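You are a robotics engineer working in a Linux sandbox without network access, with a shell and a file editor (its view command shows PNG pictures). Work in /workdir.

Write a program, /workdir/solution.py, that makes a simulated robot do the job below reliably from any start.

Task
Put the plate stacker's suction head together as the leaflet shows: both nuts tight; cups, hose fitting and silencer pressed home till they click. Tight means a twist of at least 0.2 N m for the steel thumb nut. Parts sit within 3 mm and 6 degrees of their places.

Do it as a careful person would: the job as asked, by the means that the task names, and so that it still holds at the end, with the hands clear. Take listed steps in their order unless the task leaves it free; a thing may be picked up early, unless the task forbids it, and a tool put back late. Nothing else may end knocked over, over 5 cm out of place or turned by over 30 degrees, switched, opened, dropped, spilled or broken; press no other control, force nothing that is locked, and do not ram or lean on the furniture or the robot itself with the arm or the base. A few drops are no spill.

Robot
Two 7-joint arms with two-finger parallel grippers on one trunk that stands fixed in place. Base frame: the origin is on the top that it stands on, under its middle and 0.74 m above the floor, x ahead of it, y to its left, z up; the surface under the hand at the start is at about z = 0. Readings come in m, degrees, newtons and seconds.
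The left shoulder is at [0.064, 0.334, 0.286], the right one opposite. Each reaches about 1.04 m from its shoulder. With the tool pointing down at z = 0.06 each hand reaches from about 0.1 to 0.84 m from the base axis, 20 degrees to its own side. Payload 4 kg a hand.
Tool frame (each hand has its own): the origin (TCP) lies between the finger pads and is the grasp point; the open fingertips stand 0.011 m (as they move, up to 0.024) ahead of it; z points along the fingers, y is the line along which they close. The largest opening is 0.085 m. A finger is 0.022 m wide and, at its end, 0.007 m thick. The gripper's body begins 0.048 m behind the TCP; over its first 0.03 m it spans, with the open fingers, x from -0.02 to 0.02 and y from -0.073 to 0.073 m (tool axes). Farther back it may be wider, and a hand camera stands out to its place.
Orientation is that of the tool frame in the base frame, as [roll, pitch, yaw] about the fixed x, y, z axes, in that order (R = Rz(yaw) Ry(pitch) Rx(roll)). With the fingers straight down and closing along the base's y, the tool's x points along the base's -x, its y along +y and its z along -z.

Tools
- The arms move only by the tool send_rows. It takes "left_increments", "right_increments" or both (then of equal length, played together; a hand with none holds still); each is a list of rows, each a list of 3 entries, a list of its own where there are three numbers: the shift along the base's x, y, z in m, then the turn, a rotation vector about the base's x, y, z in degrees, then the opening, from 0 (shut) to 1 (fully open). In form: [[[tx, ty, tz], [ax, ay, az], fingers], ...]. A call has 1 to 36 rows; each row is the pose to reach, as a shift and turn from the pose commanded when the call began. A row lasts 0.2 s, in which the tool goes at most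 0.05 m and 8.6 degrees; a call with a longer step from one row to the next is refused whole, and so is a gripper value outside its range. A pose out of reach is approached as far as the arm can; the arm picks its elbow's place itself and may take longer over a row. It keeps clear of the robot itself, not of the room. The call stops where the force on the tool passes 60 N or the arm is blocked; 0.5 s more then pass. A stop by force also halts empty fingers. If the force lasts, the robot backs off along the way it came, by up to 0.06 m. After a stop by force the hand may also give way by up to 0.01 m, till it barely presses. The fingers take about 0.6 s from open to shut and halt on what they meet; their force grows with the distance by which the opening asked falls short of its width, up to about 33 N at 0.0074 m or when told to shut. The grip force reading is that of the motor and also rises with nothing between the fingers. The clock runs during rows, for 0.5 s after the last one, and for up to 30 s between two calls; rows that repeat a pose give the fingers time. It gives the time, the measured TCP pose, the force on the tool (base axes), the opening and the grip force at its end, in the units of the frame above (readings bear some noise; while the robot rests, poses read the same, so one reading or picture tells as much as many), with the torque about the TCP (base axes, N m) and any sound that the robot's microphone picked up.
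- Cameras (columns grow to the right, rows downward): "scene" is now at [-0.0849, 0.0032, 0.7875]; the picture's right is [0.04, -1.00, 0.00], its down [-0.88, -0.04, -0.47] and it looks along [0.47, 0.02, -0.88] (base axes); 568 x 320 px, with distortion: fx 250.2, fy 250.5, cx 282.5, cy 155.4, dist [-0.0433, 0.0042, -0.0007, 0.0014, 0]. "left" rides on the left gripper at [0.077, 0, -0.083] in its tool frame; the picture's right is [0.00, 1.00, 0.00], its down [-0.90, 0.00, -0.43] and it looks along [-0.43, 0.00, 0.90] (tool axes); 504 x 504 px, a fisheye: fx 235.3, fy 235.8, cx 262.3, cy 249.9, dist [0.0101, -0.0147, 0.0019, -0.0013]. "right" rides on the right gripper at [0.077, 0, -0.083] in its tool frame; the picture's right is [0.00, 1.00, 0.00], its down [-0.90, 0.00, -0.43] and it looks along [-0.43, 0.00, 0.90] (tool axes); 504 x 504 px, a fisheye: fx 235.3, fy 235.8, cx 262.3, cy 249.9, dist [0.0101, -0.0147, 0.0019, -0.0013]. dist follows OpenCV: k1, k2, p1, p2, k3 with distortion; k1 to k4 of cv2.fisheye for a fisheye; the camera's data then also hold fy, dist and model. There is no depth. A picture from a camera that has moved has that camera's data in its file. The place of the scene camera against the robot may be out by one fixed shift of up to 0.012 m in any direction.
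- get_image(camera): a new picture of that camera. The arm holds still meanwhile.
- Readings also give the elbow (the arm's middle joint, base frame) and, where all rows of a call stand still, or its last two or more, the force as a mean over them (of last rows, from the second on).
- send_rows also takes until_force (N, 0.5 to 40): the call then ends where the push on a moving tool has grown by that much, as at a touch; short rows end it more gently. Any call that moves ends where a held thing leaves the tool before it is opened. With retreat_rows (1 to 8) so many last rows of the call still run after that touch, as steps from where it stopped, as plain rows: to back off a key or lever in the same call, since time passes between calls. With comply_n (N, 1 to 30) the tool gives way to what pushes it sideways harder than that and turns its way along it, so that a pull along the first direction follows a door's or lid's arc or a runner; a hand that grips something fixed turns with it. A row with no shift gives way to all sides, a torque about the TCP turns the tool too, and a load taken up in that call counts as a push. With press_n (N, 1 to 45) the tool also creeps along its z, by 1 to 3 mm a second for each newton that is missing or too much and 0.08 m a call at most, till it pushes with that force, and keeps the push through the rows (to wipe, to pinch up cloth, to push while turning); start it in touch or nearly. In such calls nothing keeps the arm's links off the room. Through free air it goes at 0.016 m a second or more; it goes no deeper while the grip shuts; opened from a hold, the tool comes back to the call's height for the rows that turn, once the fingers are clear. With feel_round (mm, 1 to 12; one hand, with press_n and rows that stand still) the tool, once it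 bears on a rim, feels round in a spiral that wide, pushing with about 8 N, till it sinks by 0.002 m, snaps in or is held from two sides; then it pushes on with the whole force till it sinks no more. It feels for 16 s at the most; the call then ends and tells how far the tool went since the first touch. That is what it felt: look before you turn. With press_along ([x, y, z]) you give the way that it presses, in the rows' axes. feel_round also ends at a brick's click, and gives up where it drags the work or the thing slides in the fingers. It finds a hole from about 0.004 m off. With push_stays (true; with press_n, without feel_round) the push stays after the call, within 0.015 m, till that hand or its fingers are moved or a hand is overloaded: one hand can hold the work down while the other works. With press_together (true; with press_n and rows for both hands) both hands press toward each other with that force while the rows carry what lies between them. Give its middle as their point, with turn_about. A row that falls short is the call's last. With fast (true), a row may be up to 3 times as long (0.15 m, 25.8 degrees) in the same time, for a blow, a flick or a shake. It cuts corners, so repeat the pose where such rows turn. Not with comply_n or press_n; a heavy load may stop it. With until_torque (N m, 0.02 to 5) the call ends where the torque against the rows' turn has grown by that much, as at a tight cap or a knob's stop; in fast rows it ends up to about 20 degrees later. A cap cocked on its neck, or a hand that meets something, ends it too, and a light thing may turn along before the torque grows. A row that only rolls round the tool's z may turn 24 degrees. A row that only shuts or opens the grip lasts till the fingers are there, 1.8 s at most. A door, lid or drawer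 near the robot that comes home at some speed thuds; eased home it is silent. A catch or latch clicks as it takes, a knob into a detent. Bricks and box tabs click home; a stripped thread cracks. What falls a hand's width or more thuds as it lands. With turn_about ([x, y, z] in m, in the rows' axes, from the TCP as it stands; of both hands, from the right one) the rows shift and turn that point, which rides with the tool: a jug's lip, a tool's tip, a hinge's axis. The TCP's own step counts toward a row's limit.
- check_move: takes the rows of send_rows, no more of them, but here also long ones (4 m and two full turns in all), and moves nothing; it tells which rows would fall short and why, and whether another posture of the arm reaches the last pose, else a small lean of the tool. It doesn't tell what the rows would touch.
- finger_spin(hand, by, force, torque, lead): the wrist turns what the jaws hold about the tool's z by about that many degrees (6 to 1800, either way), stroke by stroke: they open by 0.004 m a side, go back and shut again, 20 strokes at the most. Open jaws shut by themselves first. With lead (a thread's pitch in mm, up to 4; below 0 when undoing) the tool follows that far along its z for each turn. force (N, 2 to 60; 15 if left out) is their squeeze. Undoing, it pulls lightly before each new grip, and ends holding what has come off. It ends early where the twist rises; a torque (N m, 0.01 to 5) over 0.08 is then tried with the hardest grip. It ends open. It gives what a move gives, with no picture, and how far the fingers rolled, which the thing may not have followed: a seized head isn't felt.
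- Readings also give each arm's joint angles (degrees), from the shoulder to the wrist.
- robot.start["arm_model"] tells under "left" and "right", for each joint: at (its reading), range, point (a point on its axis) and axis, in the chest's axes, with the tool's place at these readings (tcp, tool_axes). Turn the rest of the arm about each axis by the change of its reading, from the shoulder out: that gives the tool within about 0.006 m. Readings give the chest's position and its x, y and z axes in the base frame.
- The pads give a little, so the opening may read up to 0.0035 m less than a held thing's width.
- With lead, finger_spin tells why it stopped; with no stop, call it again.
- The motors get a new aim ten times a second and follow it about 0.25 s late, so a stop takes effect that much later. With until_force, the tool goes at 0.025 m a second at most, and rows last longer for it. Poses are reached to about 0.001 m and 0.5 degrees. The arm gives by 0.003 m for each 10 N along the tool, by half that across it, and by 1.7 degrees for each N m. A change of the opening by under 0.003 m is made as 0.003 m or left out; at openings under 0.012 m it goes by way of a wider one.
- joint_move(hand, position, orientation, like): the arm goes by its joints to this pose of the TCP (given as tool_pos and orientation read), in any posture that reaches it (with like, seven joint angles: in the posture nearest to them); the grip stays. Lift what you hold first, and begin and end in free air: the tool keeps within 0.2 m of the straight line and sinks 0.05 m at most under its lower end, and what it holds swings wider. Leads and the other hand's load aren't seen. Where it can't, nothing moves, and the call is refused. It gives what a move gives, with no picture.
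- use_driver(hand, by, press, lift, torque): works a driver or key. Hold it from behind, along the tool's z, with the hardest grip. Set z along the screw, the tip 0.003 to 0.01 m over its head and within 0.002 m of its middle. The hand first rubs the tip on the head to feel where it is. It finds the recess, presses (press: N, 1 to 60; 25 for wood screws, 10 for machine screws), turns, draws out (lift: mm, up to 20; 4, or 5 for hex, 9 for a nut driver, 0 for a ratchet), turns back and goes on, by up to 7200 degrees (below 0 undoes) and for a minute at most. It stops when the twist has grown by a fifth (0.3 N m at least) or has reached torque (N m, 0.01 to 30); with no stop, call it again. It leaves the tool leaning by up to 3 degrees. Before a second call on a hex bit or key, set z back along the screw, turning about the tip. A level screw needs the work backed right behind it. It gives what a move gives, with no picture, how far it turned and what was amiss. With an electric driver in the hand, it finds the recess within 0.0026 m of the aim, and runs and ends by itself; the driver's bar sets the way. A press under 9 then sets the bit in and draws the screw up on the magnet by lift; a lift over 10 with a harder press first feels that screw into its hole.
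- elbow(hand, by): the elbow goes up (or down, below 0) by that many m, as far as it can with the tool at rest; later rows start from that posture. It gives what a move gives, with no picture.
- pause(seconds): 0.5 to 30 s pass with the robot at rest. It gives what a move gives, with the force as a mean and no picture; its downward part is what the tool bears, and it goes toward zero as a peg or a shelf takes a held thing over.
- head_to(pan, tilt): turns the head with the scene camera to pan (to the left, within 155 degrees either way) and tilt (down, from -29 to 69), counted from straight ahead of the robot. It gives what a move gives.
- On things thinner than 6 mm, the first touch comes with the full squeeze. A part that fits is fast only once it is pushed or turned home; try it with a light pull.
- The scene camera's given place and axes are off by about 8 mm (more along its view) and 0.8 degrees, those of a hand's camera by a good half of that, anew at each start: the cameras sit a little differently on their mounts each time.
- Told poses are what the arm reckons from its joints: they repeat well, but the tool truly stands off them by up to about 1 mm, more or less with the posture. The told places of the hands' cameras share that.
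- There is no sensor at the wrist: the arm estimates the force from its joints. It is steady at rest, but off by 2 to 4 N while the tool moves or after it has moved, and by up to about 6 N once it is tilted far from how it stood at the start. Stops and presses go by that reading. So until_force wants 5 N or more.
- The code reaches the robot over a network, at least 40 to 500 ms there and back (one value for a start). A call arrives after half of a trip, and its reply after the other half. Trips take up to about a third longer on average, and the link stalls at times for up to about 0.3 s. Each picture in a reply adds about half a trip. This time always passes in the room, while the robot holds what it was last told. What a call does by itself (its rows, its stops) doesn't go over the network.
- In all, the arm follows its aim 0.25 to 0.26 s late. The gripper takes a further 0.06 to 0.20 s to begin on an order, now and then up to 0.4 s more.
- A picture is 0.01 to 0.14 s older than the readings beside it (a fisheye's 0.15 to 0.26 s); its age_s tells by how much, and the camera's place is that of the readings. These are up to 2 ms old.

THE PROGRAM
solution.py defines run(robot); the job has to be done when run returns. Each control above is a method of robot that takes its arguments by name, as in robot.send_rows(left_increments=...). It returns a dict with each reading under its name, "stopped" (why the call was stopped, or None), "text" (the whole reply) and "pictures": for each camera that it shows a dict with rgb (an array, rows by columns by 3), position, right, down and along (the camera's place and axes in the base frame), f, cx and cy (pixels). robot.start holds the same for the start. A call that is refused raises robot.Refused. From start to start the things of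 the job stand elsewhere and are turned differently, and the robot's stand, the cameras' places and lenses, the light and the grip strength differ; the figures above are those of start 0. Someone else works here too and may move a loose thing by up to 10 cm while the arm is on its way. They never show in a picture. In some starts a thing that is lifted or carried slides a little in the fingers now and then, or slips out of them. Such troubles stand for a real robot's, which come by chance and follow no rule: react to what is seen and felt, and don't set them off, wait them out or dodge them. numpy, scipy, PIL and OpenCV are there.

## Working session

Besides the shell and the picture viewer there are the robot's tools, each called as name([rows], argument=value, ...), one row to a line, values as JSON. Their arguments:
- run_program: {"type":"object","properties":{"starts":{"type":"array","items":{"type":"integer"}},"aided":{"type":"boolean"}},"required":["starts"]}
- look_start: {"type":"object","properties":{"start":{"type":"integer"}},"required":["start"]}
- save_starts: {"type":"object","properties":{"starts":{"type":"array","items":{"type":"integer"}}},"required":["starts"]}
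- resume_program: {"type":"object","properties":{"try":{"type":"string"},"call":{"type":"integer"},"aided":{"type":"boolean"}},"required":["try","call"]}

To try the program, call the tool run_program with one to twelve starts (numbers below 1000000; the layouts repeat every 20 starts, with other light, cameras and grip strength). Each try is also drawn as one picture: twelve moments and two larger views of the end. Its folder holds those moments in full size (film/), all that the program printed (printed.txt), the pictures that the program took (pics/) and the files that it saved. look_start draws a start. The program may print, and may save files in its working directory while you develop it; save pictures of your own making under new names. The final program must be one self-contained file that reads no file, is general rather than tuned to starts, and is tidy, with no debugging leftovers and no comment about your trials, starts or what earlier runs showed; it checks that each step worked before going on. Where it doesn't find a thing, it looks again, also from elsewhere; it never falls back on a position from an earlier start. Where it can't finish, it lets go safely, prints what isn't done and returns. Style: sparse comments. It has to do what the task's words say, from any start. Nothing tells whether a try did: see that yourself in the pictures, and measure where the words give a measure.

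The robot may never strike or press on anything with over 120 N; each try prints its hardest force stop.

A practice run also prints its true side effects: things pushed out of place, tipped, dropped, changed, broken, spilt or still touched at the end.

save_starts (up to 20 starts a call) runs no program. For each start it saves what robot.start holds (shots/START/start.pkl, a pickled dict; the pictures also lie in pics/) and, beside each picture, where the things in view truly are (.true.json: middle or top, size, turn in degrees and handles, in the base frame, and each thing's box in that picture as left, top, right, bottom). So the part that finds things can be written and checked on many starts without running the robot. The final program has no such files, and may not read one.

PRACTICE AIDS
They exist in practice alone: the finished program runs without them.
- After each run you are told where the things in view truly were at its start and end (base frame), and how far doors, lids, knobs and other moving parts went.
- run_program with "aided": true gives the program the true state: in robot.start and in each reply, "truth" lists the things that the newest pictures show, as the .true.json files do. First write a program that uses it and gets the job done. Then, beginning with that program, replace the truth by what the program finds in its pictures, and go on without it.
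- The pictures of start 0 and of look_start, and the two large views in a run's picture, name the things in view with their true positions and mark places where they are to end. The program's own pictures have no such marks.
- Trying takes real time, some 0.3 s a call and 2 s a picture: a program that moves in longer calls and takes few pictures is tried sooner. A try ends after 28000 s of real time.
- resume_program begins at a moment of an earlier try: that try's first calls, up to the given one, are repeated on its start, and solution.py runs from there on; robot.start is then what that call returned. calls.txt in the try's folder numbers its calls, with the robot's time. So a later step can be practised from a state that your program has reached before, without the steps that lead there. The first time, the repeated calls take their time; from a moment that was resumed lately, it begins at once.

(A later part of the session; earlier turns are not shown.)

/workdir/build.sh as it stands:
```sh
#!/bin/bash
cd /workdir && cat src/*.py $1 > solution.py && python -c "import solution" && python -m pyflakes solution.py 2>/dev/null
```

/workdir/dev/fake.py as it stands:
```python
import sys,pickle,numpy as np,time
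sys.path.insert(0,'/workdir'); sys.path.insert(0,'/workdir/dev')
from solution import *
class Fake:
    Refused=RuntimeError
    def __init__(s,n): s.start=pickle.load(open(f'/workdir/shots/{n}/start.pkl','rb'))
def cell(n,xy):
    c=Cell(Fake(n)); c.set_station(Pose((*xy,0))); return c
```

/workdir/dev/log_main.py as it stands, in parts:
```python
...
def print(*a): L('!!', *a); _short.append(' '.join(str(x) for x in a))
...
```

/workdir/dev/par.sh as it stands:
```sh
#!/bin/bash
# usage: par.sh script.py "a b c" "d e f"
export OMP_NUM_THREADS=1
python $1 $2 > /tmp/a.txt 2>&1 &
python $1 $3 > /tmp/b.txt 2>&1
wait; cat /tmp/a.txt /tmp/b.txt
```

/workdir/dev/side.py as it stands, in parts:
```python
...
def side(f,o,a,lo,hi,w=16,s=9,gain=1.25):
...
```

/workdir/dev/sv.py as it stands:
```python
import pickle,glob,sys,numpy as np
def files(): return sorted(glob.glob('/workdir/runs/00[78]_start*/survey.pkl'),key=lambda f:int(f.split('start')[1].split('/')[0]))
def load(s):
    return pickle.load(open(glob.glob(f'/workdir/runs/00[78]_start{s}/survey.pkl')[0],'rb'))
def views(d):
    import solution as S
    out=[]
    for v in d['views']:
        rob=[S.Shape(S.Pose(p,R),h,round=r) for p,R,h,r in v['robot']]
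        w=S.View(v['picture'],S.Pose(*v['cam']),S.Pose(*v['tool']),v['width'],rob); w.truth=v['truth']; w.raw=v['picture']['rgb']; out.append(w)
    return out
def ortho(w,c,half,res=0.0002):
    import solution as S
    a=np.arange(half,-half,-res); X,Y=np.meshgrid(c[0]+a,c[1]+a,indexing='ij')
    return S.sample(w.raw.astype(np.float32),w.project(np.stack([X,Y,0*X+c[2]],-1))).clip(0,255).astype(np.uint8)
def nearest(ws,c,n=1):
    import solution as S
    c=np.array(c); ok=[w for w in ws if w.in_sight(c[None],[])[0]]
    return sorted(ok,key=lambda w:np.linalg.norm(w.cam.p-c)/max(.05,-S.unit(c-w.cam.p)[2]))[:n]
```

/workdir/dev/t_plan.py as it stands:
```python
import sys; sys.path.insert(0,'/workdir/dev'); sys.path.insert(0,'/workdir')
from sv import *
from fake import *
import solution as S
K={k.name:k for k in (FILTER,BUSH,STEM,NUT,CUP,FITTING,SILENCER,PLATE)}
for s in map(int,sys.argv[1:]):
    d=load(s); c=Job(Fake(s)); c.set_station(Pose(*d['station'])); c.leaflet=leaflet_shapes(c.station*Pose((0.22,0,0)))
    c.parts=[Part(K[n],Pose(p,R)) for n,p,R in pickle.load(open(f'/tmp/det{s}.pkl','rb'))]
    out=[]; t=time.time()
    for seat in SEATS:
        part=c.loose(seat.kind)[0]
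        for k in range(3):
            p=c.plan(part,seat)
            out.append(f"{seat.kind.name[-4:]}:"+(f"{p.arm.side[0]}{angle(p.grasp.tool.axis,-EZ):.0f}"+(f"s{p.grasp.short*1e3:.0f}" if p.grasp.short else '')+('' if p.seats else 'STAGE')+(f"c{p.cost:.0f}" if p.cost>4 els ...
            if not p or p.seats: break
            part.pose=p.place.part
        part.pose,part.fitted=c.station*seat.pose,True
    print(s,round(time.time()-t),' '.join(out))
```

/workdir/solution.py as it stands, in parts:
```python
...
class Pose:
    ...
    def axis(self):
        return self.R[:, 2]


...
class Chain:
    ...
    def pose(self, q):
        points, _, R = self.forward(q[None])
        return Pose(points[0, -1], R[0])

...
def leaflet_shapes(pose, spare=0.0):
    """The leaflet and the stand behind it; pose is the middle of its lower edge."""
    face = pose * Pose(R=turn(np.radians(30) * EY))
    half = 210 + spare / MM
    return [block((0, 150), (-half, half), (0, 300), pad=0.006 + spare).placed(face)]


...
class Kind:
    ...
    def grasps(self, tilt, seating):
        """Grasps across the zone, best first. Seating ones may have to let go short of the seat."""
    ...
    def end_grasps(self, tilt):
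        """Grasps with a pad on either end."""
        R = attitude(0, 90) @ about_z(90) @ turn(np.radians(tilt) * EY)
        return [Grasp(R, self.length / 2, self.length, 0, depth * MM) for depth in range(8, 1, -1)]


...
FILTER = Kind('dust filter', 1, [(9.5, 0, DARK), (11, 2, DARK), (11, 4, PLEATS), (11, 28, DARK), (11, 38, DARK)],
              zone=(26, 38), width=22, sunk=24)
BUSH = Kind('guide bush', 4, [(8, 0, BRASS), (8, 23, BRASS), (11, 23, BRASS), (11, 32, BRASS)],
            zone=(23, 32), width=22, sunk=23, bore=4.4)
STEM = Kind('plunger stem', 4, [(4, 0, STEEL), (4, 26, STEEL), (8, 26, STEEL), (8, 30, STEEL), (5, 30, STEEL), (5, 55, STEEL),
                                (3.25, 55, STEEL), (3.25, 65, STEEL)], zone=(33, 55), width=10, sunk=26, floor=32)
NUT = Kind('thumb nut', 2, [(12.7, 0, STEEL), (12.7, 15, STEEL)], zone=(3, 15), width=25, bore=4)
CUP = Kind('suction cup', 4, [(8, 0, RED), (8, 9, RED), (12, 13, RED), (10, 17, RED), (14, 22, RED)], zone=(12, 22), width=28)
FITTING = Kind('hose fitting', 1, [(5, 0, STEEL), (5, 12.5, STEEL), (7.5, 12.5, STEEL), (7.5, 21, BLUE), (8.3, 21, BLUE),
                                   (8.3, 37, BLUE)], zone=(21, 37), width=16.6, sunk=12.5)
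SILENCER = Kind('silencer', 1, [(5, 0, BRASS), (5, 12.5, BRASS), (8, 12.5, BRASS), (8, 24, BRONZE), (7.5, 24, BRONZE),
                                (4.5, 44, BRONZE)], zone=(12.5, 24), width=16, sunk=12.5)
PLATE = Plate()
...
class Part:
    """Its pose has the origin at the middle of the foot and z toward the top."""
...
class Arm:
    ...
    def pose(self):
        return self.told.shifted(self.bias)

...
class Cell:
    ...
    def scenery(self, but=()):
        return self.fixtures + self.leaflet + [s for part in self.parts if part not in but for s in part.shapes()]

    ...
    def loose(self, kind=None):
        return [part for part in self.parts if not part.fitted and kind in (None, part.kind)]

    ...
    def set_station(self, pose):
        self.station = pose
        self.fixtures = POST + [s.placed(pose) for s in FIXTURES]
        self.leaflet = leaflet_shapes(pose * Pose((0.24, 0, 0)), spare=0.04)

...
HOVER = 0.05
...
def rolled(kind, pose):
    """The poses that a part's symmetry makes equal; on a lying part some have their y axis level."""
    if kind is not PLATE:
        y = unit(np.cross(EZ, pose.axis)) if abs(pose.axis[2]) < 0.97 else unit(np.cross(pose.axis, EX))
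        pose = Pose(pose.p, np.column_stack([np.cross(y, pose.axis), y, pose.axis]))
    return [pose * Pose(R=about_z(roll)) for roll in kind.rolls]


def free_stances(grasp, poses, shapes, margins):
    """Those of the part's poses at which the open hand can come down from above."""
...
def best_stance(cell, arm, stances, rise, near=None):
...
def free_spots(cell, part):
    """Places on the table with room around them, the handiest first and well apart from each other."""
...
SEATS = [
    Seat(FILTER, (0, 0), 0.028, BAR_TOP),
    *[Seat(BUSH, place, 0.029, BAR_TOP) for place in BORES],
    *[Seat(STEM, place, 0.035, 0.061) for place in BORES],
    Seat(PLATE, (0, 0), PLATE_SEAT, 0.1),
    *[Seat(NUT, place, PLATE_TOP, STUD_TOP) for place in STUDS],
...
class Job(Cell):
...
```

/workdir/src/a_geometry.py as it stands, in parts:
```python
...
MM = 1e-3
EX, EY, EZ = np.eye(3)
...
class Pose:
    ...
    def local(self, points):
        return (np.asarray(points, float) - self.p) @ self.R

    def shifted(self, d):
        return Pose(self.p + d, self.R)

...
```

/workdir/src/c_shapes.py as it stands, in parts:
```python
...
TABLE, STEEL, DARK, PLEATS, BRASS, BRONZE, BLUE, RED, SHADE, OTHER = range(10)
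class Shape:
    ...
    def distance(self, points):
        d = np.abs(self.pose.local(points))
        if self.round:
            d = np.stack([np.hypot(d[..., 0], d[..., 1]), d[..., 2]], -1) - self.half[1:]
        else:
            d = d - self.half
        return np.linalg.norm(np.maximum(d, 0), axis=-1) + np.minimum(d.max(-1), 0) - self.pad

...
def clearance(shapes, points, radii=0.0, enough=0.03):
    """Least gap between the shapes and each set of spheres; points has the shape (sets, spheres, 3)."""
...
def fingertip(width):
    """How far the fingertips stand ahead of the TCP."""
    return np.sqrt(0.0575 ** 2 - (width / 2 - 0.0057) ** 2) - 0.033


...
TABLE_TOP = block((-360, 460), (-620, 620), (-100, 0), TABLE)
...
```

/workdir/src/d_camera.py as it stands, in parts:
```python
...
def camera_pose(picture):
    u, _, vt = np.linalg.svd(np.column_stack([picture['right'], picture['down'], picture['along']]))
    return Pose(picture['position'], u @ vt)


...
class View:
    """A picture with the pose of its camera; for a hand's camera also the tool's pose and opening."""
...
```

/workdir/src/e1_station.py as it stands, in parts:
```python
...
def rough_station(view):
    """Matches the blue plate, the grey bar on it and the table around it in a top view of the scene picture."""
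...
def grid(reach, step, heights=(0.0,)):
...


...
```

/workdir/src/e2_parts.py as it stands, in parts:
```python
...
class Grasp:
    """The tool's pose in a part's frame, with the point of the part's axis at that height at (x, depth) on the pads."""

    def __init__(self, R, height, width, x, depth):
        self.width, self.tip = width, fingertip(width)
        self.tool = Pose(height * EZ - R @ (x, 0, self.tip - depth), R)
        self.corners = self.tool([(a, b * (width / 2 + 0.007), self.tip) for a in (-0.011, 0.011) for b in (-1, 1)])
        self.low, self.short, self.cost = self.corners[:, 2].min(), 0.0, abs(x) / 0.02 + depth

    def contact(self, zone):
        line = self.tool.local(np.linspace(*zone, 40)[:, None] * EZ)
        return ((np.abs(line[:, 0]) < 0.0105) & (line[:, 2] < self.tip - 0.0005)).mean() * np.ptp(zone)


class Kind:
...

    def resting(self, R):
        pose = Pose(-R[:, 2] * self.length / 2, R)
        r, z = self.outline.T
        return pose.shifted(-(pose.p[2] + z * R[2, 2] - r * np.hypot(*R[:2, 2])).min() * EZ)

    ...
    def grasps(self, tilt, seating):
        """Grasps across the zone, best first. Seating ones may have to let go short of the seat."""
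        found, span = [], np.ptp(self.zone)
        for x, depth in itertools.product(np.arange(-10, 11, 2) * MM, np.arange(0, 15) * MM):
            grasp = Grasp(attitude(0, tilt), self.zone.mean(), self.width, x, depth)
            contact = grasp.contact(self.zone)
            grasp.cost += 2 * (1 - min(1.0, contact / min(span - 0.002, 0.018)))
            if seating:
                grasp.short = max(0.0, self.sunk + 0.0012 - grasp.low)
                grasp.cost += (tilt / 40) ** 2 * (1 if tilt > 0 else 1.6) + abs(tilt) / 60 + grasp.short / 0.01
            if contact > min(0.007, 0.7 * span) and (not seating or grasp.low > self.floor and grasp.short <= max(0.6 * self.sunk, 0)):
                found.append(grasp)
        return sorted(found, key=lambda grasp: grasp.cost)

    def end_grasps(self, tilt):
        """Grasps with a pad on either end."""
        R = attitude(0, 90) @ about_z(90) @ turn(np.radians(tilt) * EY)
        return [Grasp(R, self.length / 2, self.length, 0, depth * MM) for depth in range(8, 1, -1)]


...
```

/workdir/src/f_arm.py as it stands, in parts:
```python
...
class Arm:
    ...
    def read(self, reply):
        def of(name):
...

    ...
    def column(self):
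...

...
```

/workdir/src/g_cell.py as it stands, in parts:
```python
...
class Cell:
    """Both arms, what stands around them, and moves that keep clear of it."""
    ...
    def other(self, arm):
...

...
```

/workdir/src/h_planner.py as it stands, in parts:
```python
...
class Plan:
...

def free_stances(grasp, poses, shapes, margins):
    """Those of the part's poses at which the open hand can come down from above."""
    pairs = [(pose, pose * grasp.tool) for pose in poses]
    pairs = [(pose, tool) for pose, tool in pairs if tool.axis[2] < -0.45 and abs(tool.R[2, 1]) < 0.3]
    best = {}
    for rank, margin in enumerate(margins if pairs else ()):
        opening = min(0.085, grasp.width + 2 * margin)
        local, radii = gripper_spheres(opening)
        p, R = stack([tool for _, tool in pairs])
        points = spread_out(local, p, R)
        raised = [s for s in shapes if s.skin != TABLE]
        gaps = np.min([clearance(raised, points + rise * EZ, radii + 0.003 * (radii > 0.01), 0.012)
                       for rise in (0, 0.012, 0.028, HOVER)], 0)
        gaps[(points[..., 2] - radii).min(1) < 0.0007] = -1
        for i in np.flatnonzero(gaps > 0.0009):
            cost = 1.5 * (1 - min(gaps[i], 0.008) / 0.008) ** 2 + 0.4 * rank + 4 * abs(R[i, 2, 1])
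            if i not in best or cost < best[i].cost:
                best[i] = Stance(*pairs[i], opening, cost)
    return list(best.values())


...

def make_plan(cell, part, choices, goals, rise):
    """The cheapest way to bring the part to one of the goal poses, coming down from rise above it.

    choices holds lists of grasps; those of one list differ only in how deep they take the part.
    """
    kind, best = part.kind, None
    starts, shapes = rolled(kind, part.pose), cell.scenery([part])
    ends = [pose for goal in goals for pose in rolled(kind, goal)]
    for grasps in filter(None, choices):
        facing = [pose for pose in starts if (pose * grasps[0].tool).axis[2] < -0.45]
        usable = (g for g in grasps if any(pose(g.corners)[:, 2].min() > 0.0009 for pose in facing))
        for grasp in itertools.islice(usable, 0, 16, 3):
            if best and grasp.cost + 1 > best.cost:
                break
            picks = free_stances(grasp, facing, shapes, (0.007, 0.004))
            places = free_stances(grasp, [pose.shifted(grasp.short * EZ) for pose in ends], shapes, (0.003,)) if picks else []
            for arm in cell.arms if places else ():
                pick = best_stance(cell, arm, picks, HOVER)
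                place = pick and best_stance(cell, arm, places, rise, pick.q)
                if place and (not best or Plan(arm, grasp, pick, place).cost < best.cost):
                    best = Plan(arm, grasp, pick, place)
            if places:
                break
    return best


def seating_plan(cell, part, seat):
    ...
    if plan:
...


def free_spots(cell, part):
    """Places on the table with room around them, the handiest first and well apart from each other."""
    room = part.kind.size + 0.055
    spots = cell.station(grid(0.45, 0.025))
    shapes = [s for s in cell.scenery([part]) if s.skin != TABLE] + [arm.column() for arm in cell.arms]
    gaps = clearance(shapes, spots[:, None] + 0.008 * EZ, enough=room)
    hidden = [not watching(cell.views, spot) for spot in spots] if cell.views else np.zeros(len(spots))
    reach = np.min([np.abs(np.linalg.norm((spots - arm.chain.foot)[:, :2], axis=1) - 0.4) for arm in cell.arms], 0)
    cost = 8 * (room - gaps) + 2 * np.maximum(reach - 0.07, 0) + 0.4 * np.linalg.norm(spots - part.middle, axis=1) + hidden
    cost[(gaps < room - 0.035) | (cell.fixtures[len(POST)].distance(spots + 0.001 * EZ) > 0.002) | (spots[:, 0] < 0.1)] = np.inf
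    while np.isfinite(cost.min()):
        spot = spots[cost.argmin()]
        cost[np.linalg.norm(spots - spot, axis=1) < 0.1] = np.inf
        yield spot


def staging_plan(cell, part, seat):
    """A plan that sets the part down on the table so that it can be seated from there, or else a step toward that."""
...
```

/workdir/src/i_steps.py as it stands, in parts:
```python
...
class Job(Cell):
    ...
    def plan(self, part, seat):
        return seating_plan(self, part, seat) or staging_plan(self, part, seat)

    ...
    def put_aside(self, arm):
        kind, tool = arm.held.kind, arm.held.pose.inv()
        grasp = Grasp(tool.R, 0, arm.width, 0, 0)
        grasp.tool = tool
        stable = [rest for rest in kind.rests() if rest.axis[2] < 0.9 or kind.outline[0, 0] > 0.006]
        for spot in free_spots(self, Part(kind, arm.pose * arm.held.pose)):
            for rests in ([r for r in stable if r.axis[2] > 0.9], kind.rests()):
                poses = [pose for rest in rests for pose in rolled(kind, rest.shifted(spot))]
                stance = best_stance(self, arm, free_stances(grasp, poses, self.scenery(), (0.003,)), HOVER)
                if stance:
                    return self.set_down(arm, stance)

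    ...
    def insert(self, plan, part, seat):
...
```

```bash
cd /workdir && echo "from builtins import print" >> dev/fake.py && sed -i 's/ && python -m pyflakes.*//' build.sh && dev/par.sh dev/t_plan.py "0 2 3 4 6 7" "8 10 11 14 15"
```

```text
0 9 lter:r0 bush:r0 bush:r0 bush:r0 bush:r90STAGE bush:l30s5 stem:r0 stem:r0 stem:r0 stem:r0 late:r0  nut:r0  nut:r30STAGE  nut:r0  cup:l0  cup:r15  cup:r15  cup:r0 ting:r60c6 ncer:r30s6
2 5 lter:l0 bush:l0 bush:l0 bush:r0 bush:r15s2 stem:r0 stem:r0 stem:l0 stem:l0 late:l0  nut:r0  nut:r30STAGE  nut:l0  cup:l0  cup:l0  cup:l0  cup:l0 ting:l50c4 ncer:l90STAGE ncer:r30s7c4
3 17 lter:l0 bush:l0 bush:l0 bush:l15s0 bush:l0 stem:r0 stem:r0 stem:r0 stem:r0 late:r0  nut:r0  nut:r0  cup:l0  cup:r15  cup:r15  cup:r0 ting:NONE ncer:r90STAGE ncer:l30s7c4
4 14 lter:r0 bush:r0 bush:l0 bush:l0 bush:NONE stem:r0 stem:r0 stem:l0 stem:l0 late:l0  nut:l0  nut:r0  cup:l0  cup:l0  cup:l0  cup:l0 ting:r90STAGE ting:l60c6 ncer:r90STAGE ncer:r30s7c4
6 3 lter:l0 bush:r0 bush:l0s1 bush:r15s2 bush:l0 stem:r0 stem:r0 stem:r0 stem:r0 late:l0  nut:l0  nut:r30STAGE  nut:r0  cup:l0  cup:l0  cup:l0  cup:l0 ting:l60c5 ncer:l40s7c5
7 4 lter:l0 bush:l0 bush:l30s6 bush:l0 bush:l15s2 stem:l0 stem:l0 stem:l0 stem:l0 late:l0  nut:r30STAGE  nut:l0  nut:r0STAGE  nut:r0STAGE  nut:r0STAGE  cup:r0  cup:r15  cup:r15  cup:r15 ting:r60c5 ncer:l45STAGE ncer:r30s7c4
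8 8 lter:l0 bush:l0 bush:l0 bush:l0 bush:r15s2 stem:r0 stem:r0 stem:r0 stem:r0 late:l0  nut:l0  nut:r0  cup:l0  cup:l0  cup:l0  cup:l0 ting:r30 ncer:NONE
10 5 lter:l0 bush:l0 bush:l0 bush:r15s2 bush:l0 stem:r0 stem:r0 stem:r0 stem:r0 late:l0  nut:l0  nut:r30STAGE  nut:l0  cup:l0  cup:l0  cup:l15  cup:r15 ting:r30 ncer:r30s7c4
11 5 lter:l15 bush:l50s3c5 bush:r0 bush:l0 bush:r15s2 stem:r0 stem:r0 stem:r0 stem:r0 late:l0  nut:l0  nut:r0  cup:l0  cup:l0  cup:l0  cup:l0 ting:r50c5 ncer:r30s6
14 4 lter:l15 bush:l0 bush:l0 bush:r0 bush:l0 stem:r0 stem:r0 stem:r0 stem:r0 late:r0  nut:l0  nut:r30STAGE  nut:r0  cup:r15  cup:r0  cup:l0  cup:r15 ting:r30 ncer:r40s7c5
15 7 lter:l0 bush:l0 bush:l0 bush:l0 bush:l0 stem:r0 stem:r0 stem:r0 stem:r0 late:l0  nut:r45STAGE  nut:l0  nut:r0  cup:l0  cup:l0  cup:l15  cup:r15 ting:l60c5 ncer:l90STAGE ncer:r30s7c4
```

```bash
cd /workdir && python - <<'E'
import sys; sys.path.insert(0,'/workdir/dev')
from sv import *
from fake import *
import json
for s in range(20):
    f=Fake(s); p=f.start['pictures']['scene']; c=Cell(f)
    st=rough_station(View(p,camera_pose(p)))
    print(s, None if st is None else (st.p*1e3).round()[:2], [(a.chain.foot*1e3).round() for a in c.arms] if s in (0,7,19) else '')
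from PIL import Image
Image.fromarray(np.vstack([np.hstack([np.array(Image.open(f'shots/{s}/pics/000_scene.png').convert('RGB')) for s in r]) for r in ((3,7),(8,4))])).save('/tmp/m.png')
E
```

```text
0 [ 292. -136.] [array([ 60., 330., 157.]), array([  60., -330.,  157.])]
1 [ 300. -248.] 
2 [304.  64.] 
3 [ 296. -136.] 
4 [288.  60.] 
5 [316.  60.] 
6 [268.  40.] 
7 [ 188. -236.] [array([ 60., 330., 157.]), array([  60., -330.,  157.])]
8 [240.   8.] 
9 [ 292. -188.] 
10 [236. -92.] 
11 [236.   0.] 
12 [296. -16.] 
13 [288. -40.] 
14 [ 308. -136.] 
15 [252. -88.] 
16 [292. -48.] 
17 [240. 112.] 
18 [248. 204.] 
19 [ 292. -224.] [array([ 60., 330., 158.]), array([  60., -330.,  158.])]
```

View /tmp/m.png

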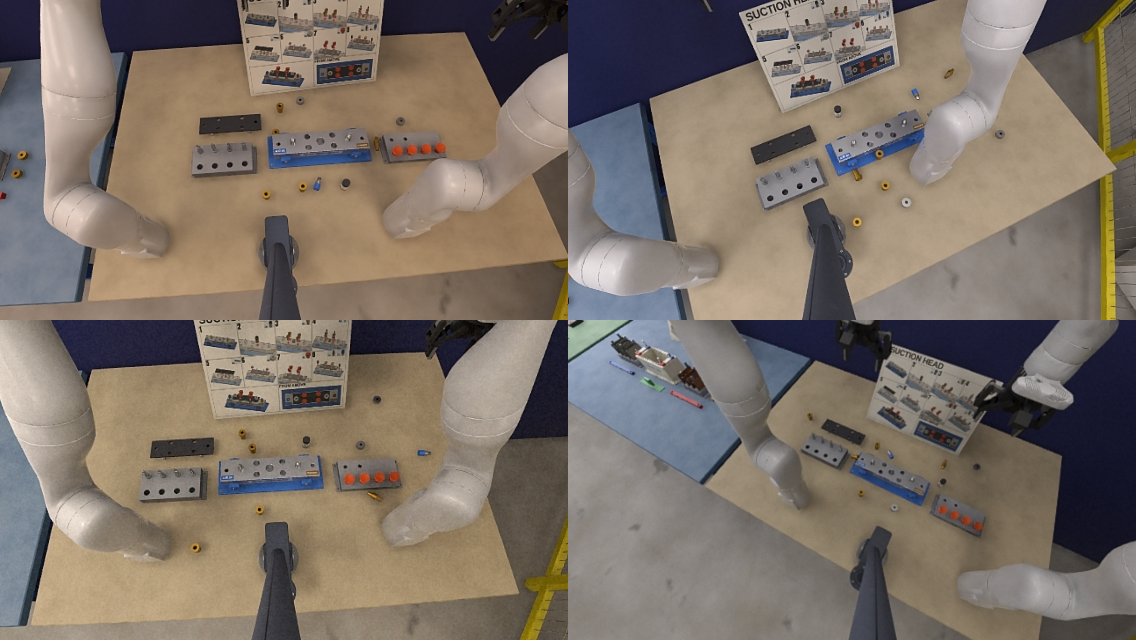

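```bash
cd /workdir && cat > dev/t_plan2.py <<'E'
import sys; sys.path.insert(0,'/workdir/dev'); sys.path.insert(0,'/workdir')
from sv import *
from fake import *
import solution as S
K={k.name:k for k in (FILTER,BUSH,STEM,NUT,CUP,FITTING,SILENCER,PLATE)}
def setup(s,upto):
    d=load(s); c=Job(Fake(s)); c.set_station(Pose(*d['station'])); c.leaflet=leaflet_shapes(c.station*Pose((0.22,0,0)))
    c.parts=[Part(K[n],Pose(p,R)) for n,p,R in pickle.load(open(f'/tmp/det{s}.pkl','rb'))]
    for seat in SEATS[:upto]:
        part=c.loose(seat.kind)[0]; part.pose,part.fitted=c.station*seat.pose,True
    return c,c.loose(SEATS[upto].kind)[0],SEATS[upto]
def why(c,part):
    k=part.kind; print(k.name,(part.middle*1e3).round(1),part.pose.axis.round(2),'rel',((part.middle-c.station.p)*1e3).round(1))
    sh=c.scenery([part])
    for name,gs in [(t,k.grasps(t,False)) for t in (0,30,45,60,90,120,135,150)]+[(f'e{t}',k.end_grasps(t)) for t in (0,20,-20)]:
        if not gs: continue
        facing=[p for p in rolled(k,part.pose) if (p*gs[0].tool).axis[2]<-0.45]
        us=[g for g in gs if any(p(g.corners)[:,2].min()>0.0009 for p in facing)]
        r=[]
        for g in us[:16:3]:
            st=free_stances(g,facing,sh,(0.007,0.004)); r.append(f"{len(st)}"+''.join(a.side[0] for a in c.arms if best_stance(c,a,st,HOVER)))
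        print('  ',name,len(facing),len(us),r)
    print('  spots',[(p*1e3).round()[:2].tolist() for p in itertools.islice(free_spots(c,part),6)])
if __name__=='__main__':
  for s,i in ((3,16),(4,4),(8,17)):
    c,part,seat=setup(s,i); why(c,part)
E
python dev/t_plan2.py
```

```text
hose fitting [ 180.4 -122.9    7.9] [-0.92  0.39 -0.  ] rel [-109.4   16.6    7.9]
   0 0 0 []
   30 3 20 ['0', '0', '0', '0', '0', '0']
   45 7 16 ['0', '0', '0', '0', '0', '0']
   60 7 21 ['0', '0', '0', '0', '0', '0']
   90 9 66 ['0', '0', '0', '0', '0', '0']
   120 7 22 ['0', '0', '0', '0', '0', '0']
   135 7 16 ['0', '0', '0', '0', '0', '0']
   150 3 20 ['0', '0', '0', '0', '0', '0']
   e0 9 5 ['2lr', '3lr']
   e20 8 4 ['2lr', '4lr']
   e-20 8 4 ['3lr', '4lr']
  spots [[140.0, -115.0], [139.0, -15.0], [138.0, 85.0], [415.0, -114.0], [415.0, -214.0], [416.0, -314.0]]
guide bush [303.2 215.9  14.1] [-0.07 -0.86  0.51] rel [ 13.3 155.7  14.1]
   0 24 132 ['0', '0', '0', '0', '0', '0']
   30 11 102 ['0', '0', '0', '0', '0', '0']
   45 11 116 ['0', '0', '0', '0', '0', '0']
   60 9 116 ['0', '0', '0', '0', '0', '0']
   90 7 119 ['0', '0', '0', '0', '0', '0']
   120 3 99 ['0', '0', '0', '0', '0', '0']
   135 0 0 []
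   150 0 0 []
   e0 7 0 []
   e20 8 0 []
   e-20 8 0 []
  spots [[140.0, 111.0], [516.0, 360.0], [341.0, 510.0], [415.0, 10.0], [441.0, 485.0], [139.0, -89.0]]
silencer [ 152.1 -280.3    8.8] [-0.56 -0.83  0.01] rel [ -87.3 -289.7    8.8]
   0 0 0 []
   30 3 16 ['0', '0', '0', '0', '0', '0']
   45 7 14 ['0', '0', '0', '0', '0']
   60 7 17 ['0', '0', '0', '0', '0', '0']
   90 9 63 ['0', '0', '0', '0', '0', '0']
   120 7 17 ['0', '0', '0', '0', '0', '0']
   135 7 14 ['0', '0', '0', '0', '0']
   150 3 16 ['0', '0', '0', '0', '0', '0']
   e0 9 6 ['0', '0']
   e20 8 5 ['0', '0']
   e-20 8 5 ['0', '0']
  spots [[364.0, -191.0], [388.0, -291.0], [388.0, -391.0], [114.0, -115.0], [488.0, -291.0], [488.0, -391.0]]
```

```bash
cd /workdir && python - <<'E'
s=open('src/h_planner.py').read()
i=s.index('def make_plan')
s=s[:i]+'''def facing(poses, grasp):
    return [pose for pose in poses if pose.R[2] @ grasp.tool.axis < -0.45 and abs(pose.R[2] @ grasp.tool.R[:, 1]) < 0.3]


def free_spots(cell, part, toward):
    """Places on the table with room around them, the handiest first and well apart from each other."""
    room = part.kind.size + 0.06
    spots = cell.station(grid(0.45, 0.025))
    shapes = [s for s in cell.scenery([part]) if s.skin != TABLE] + [arm.column() for arm in cell.arms]
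    gaps = clearance(shapes, spots[:, None] + 0.008 * EZ, enough=room)
    reach = np.array([np.abs(np.linalg.norm((spots - arm.chain.foot)[:, :2], axis=1) - 0.45) for arm in cell.arms])
    cost = 8 * (room - gaps) + np.maximum(reach - 0.12, 0).sum(0) + 0.5 * np.linalg.norm(spots - toward, axis=1)
    cost[(gaps < room - 0.04) | (TABLE_TOP.distance(cell.station.local(spots) - 0.05 * EZ) > -0.049)] = np.inf
    while np.isfinite(cost.min()):
        spot = spots[cost.argmin()]
        cost[np.linalg.norm(spots - spot, axis=1) < 0.1] = np.inf
        yield spot


class Planner:
    """Ways to bring one part somewhere with one hand."""

    def __init__(self, cell, part):
        self.cell, self.part, self.kind = cell, part, part.kind
        self.starts, self.shapes = rolled(part.kind, part.pose), cell.scenery([part])
        self.picks = functools.cache(self.picks)

    def picks(self, grasp):
        stances = free_stances(grasp, facing(self.starts, grasp), self.shapes, (0.007, 0.004, 0.002))
        return [(arm, pick) for arm in self.cell.arms for pick in [best_stance(self.cell, arm, stances, HOVER)] if pick]

    def candidates(self, choices):
        """From each list of like grasps the best few that keep the fingertips off the table."""
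        found = []
        for grasps in filter(None, choices):
            poses = facing(self.starts, grasps[0])
            found += itertools.islice((g for g in grasps if any(pose(g.corners)[:, 2].min() > 0.0009 for pose in poses)), 0, 5, 2)
        return sorted(found, key=lambda grasp: grasp.cost)

    def plan(self, grasps, goals, rise):
        """The cheapest way to one of the goal poses, coming down from rise above it."""
        ends, plans = [pose for goal in goals for pose in rolled(self.kind, goal)], []
        for grasp in grasps:
            if len(plans) > 7 or any(plan.cost < grasp.cost + 1 for plan in plans):
                break
            poses = [pose.shifted(grasp.short * EZ) for pose in facing(ends, grasp)]
            places = free_stances(grasp, poses, self.shapes, (0.003,)) if poses and self.picks(grasp) else []
            for arm, pick in self.picks(grasp) if places else ():
                place = best_stance(self.cell, arm, places, rise, pick.q)
                plans += [Plan(arm, grasp, pick, place)] if place else []
        return min(plans, key=lambda plan: plan.cost, default=None)

    def seating(self, seat):
        tilts = (0,) if self.kind in (NUT, PLATE) else (0, 15, -15, 30, -30, 40, 50, 60, -45, -60)
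        grasps = self.candidates([self.kind.grasps(tilt, True) for tilt in tilts])
        plan = self.plan(grasps, [self.cell.station * seat.pose], seat.rise)
        if plan:
            plan.seats = True
        return plan

    def staging(self, seat):
        """A plan that sets the part down on the table so that it can be seated from there."""
        kind = self.kind
        tilts = (0,) if kind is PLATE else (0, 30, -30, 45, 60, -60, 75, -75, 90, -90, 120, -120, 135, 150, -150)
        choices = [[g for g in kind.grasps(tilt, False) if g.x == x] for tilt in tilts for x in (0, 4, -4, 8, -8)]
        grasps = self.candidates(choices + [kind.end_grasps(tilt) for tilt in (0, 20, -20) if kind is not PLATE])
        spots = list(itertools.islice(free_spots(self.cell, self.part, self.cell.station(seat.pose.p)), 6))
        for rests, spot in itertools.product(kind.steady_rests(), spots):
            plan = self.plan(grasps, [rest.shifted(spot) for rest in rests], HOVER)
            if plan and Planner(self.cell, self.part, plan.place.part).seating(seat):
                return plan
        return None
'''
s=s.replace('''    def __init__(self, cell, part):
        self.cell, self.part, self.kind = cell, part, part.kind
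        self.starts, self.shapes = rolled(part.kind, part.pose), cell.scenery([part])''','''    def __init__(self, cell, part, pose=None):
        self.cell, self.part, self.kind = cell, part, part.kind
        self.starts, self.shapes = rolled(part.kind, pose or part.pose), cell.scenery([part])''')
s=s.replace('''    pairs = [(pose, tool) for pose, tool in pairs if tool.axis[2] < -0.45 and abs(tool.R[2, 1]) < 0.3]
''','')
f=s[s.index('def facing'):s.index('def free_spots')]; s=s.replace(f,''); s=s.replace('def free_stances',f+'def free_stances')
open('src/h_planner.py','w').write(s)
def sub(f,a,b):
    s=open(f).read(); assert s.count(a)==1,(f,a,s.count(a)); open(f,'w').write(s.replace(a,b))
sub('src/e2_parts.py','''lies at (x, depth) on the pads."""''','''x''') if 0 else None
sub('src/e2_parts.py','''    def __init__(self, R, height, width, x, depth):
        self.width, self.tip = width, fingertip(width)
        self.tool = Pose(height * EZ - R @ (x, 0, self.tip - depth), R)''','''    def __init__(self, R, height, width, x, depth):
        self.width, self.x, self.tip = width, x, fingertip(width)
        self.tool = Pose(height * EZ - R @ (x * MM, 0, self.tip - depth * MM), R)''')
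sub('src/e2_parts.py','abs(x) / 0.02 + depth','abs(x) / 20 + depth / 1000')
sub('src/e2_parts.py','at (x, depth) on the pads','(x, depth) mm into the pads')
sub('src/e2_parts.py','itertools.product(np.arange(-10, 11, 2) * MM, np.arange(0, 15) * MM)','itertools.product(range(-10, 11, 2), range(15))')
sub('src/e2_parts.py','''        return [Grasp(R, self.length / 2, self.length, 0, depth * MM) for depth in range(8, 1, -1)]
''','''        grasps = [Grasp(R, self.length / 2, self.length, 0, depth) for depth in range(8, 1, -1)]
        for grasp in grasps:
            grasp.cost = 1.5
        return grasps
''')
sub('src/e2_parts.py','''    def resting(self, R):''','''    def steady_rests(self):
        """Groups of rests in which to set it down, the handier group first."""
        upright = [rest for rest in self.rests() if rest.axis[2] > 0.9 and self.outline[0, 0] > 0.006]
        lying = [rest for rest in self.rests() if abs(rest.axis[2]) < 0.9]
        return [group for group in (upright[::3], lying[::2]) if group]

    def resting(self, R):''')
sub('src/i_steps.py','''        return seating_plan(self, part, seat) or staging_plan(self, part, seat)''','''        planner = Planner(self, part)
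        return planner.seating(seat) or planner.staging(seat)''')
sub('src/i_steps.py','''        stable = [rest for rest in kind.rests() if rest.axis[2] < 0.9 or kind.outline[0, 0] > 0.006]
        for spot in free_spots(self, Part(kind, arm.pose * arm.held.pose)):
            for rests in ([r for r in stable if r.axis[2] > 0.9], kind.rests()):
                poses = [pose for rest in rests for pose in rolled(kind, rest.shifted(spot))]
''','''        for spot in free_spots(self, arm.held, arm.pose.p):
            for rests in (*kind.steady_rests(), kind.rests()):
                poses = facing([pose for rest in rests for pose in rolled(kind, rest.shifted(spot))], grasp)
''')
E
./build.sh dev/log_main.py;  dev/par.sh dev/t_plan.py "0 2 3 4 6 7" "8 10 11 14 15"
```

```text
0 12 lter:r0 bush:r0 bush:r0 bush:r0 bush:r60STAGE bush:l0 stem:r0 stem:r0 stem:r0 stem:r0 late:r0  nut:r0  nut:r60STAGE  nut:l0  cup:l0  cup:r15  cup:r15  cup:r0 ting:r50c6 ncer:r30s6
2 7 lter:l0 bush:l0 bush:l0 bush:r0 bush:r15s2 stem:r0 stem:r0 stem:l0 stem:l0 late:l0  nut:r0  nut:r60STAGE  nut:l0  cup:l0  cup:l0  cup:l0  cup:l0 ting:l50c4 ncer:l90STAGE ncer:l30s7c5
3 18 lter:l0 bush:l0 bush:l0 bush:l30s2 bush:l0 stem:r0 stem:r0 stem:r0 stem:r0 late:r0  nut:r0  nut:r0  cup:l0  cup:r15  cup:r15  cup:r0 ting:l90STAGE ting:l50c4 ncer:l90STAGE ncer:l30s7c5
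4 13 lter:r0 bush:r0 bush:l0 bush:l0 bush:l60STAGE bush:r0 stem:r0 stem:r0 stem:l0 stem:l0 late:l0  nut:l0  nut:r0  cup:l0  cup:l0  cup:l0  cup:l0 ting:r90STAGE ting:l60c5 ncer:l90STAGE ncer:l40s7c5
6 6 lter:l0 bush:r0 bush:l15s2 bush:r15s2 bush:l0 stem:r0 stem:r0 stem:r0 stem:r0 late:l0  nut:l0  nut:r45STAGE  nut:l0  cup:l0  cup:l0  cup:l0  cup:l0 ting:l60c5 ncer:l40s7c5
7 9 lter:l0 bush:l0 bush:l30s6 bush:l0 bush:l15s2 stem:l0 stem:l0 stem:l0 stem:l0 late:l0  nut:r45STAGE  nut:l0  nut:r0STAGE  nut:l0  cup:r0  cup:r15  cup:r15  cup:r15 ting:r60c5 ncer:r90STAGE ncer:r30s7c4
8 10 lter:l0 bush:l0 bush:l0 bush:l0 bush:r15s2 stem:r0 stem:r0 stem:r0 stem:r0 late:l0  nut:l0  nut:r0  cup:l0  cup:l0  cup:l0  cup:l0 ting:r30 ncer:NONE
10 10 lter:l0 bush:l0 bush:l0 bush:r15s2 bush:l0 stem:r0 stem:r0 stem:r0 stem:r0 late:l0  nut:l0  nut:r45STAGE  nut:l0  cup:l0  cup:l0  cup:l15  cup:r15 ting:r30 ncer:r30s7c4
11 6 lter:l15 bush:l50s3c5 bush:r0 bush:l0 bush:r15s2 stem:r0 stem:r0 stem:r0 stem:r0 late:l0  nut:l0  nut:r0  cup:l0  cup:l0  cup:l0  cup:l0 ting:r50c5 ncer:r30s6
14 6 lter:l15 bush:l0 bush:l0 bush:r0 bush:l0 stem:r0 stem:r0 stem:r0 stem:r0 late:r0  nut:l0  nut:r60STAGE  nut:l0  cup:r15  cup:r0  cup:l0  cup:r15 ting:r30 ncer:r40s7c5
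15 12 lter:l0 bush:l0 bush:l0 bush:l0 bush:l0 stem:r0 stem:r0 stem:r0 stem:r0 late:l0  nut:r45STAGE  nut:l0  nut:r0  cup:l0  cup:l0  cup:l15  cup:r15 ting:l60c5 ncer:l90STAGE ncer:l30s7c5
```

```bash
cd /workdir && cat > /tmp/t.py <<'E'
import sys; sys.path.insert(0,'/workdir/dev')
from t_plan2 import *
c,part,seat=setup(8,17); P=Planner(c,part); k=part.kind
for t in (45,60,-60,75,-75,90,-90,120,-120):
    r=[]
    for x in (0,4,-4,8,-8):
        for g in P.candidates([[g for g in k.grasps(t,False) if g.x==x]])[:1]:
            st=free_stances(g,facing(P.starts,g),P.shapes,(0.007,0.004,0.002)); r.append(f"{x}:{len(st)}"+''.join(a.side[0] for a,_ in P.picks(g)))
    print(t,r)
c,part,seat=setup(8,4); P=Planner(c,part); k=part.kind
for g in k.grasps(0,True)[:12]:
    ends=rolled(k,c.station*seat.pose); st=free_stances(g,[p.shifted(g.short*EZ) for p in facing(ends,g)],P.shapes,(0.003,))
    print(g.x,round(g.low*1e3,1),round(g.short*1e3,1),round(g.cost,2),[round(s.cost,2) for s in st])
E
python /tmp/t.py
```

```text
45 ['-4:0', '-8:0']
60 ['0:0', '-4:0', '-8:0']
-60 ['0:0', '4:0', '8:0']
75 ['0:0', '4:0', '-4:0', '8:1', '-8:0']
-75 ['0:0', '4:0', '-4:0', '8:0', '-8:1']
90 ['0:0', '4:0', '-4:0', '8:1', '-8:0']
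-90 ['0:0', '4:0', '-4:0', '8:0', '-8:1']
120 ['0:0', '4:0', '8:0']
-120 ['0:0', '-4:0', '-8:0']
0 24.5 0.0 0.01 [np.float64(1.0), np.float64(0.88), np.float64(0.88), np.float64(0.88), np.float64(0.88), np.float64(0.91), np.float64(1.0), np.float64(0.88), np.float64(0.88), np.float64(0.88), np.float64(0.88), np.float64(0.91)]
0 23.5 0.7 0.07 [np.float64(1.0), np.float64(0.97), np.float64(0.97), np.float64(0.97), np.float64(0.97), np.float64(0.97), np.float64(1.0), np.float64(0.97), np.float64(0.97), np.float64(0.97), np.float64(0.97), np.float64(0.97)]
-2 24.5 0.0 0.11 [np.float64(0.88), np.float64(0.88), np.float64(0.88), np.float64(0.88), np.float64(0.88), np.float64(0.94), np.float64(0.88), np.float64(0.88), np.float64(0.88), np.float64(0.95)]
2 24.5 0.0 0.11 [np.float64(0.88), np.float64(0.88), np.float64(0.88), np.float64(0.95), np.float64(0.88), np.float64(0.88), np.float64(0.88), np.float64(0.88), np.float64(0.88), np.float64(0.94)]
-2 23.5 0.7 0.17 [np.float64(0.97), np.float64(0.97), np.float64(0.97), np.float64(0.97), np.float64(0.97), np.float64(0.97), np.float64(0.97), np.float64(0.97), np.float64(0.97), np.float64(0.97)]
2 23.5 0.7 0.17 [np.float64(0.97), np.float64(0.97), np.float64(0.97), np.float64(0.97), np.float64(0.97), np.float64(0.97), np.float64(0.97), np.float64(0.97), np.float64(0.97), np.float64(0.97)]
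0 22.5 1.7 0.18 [np.float64(1.0), np.float64(0.97), np.float64(0.97), np.float64(0.97), np.float64(0.97), np.float64(0.97), np.float64(1.0), np.float64(0.97), np.float64(0.97), np.float64(0.97), np.float64(0.97), np.float64(0.97)]
-4 24.5 0.0 0.21 [np.float64(0.88), np.float64(0.88), np.float64(0.88), np.float64(0.88), np.float64(1.06), np.float64(0.88), np.float64(0.93), np.float64(0.88), np.float64(0.88), np.float64(0.88), np.float64(0.89)]
4 24.5 0.0 0.21 [np.float64(0.88), np.float64(0.88), np.float64(0.88), np.float64(0.89), np.float64(0.88), np.float64(0.88), np.float64(0.88), np.float64(0.88), np.float64(1.06), np.float64(0.88), np.float64(0.93)]
-4 23.5 0.7 0.27 [np.float64(0.97), np.float64(0.97), np.float64(0.97), np.float64(0.97), np.float64(1.06), np.float64(0.97), np.float64(0.97), np.float64(0.97), np.float64(0.97), np.float64(0.97), np.float64(0.97)]
4 23.5 0.7 0.27 [np.float64(0.97), np.float64(0.97), np.float64(0.97), np.float64(0.97), np.float64(0.97), np.float64(0.97), np.float64(0.97), np.float64(0.97), np.float64(1.06), np.float64(0.97), np.float64(0.97)]
-2 22.5 1.7 0.28 [np.float64(0.97), np.float64(0.97), np.float64(0.97), np.float64(0.97), np.float64(0.97), np.float64(0.97), np.float64(0.97), np.float64(0.97), np.float64(0.97), np.float64(0.97)]
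```

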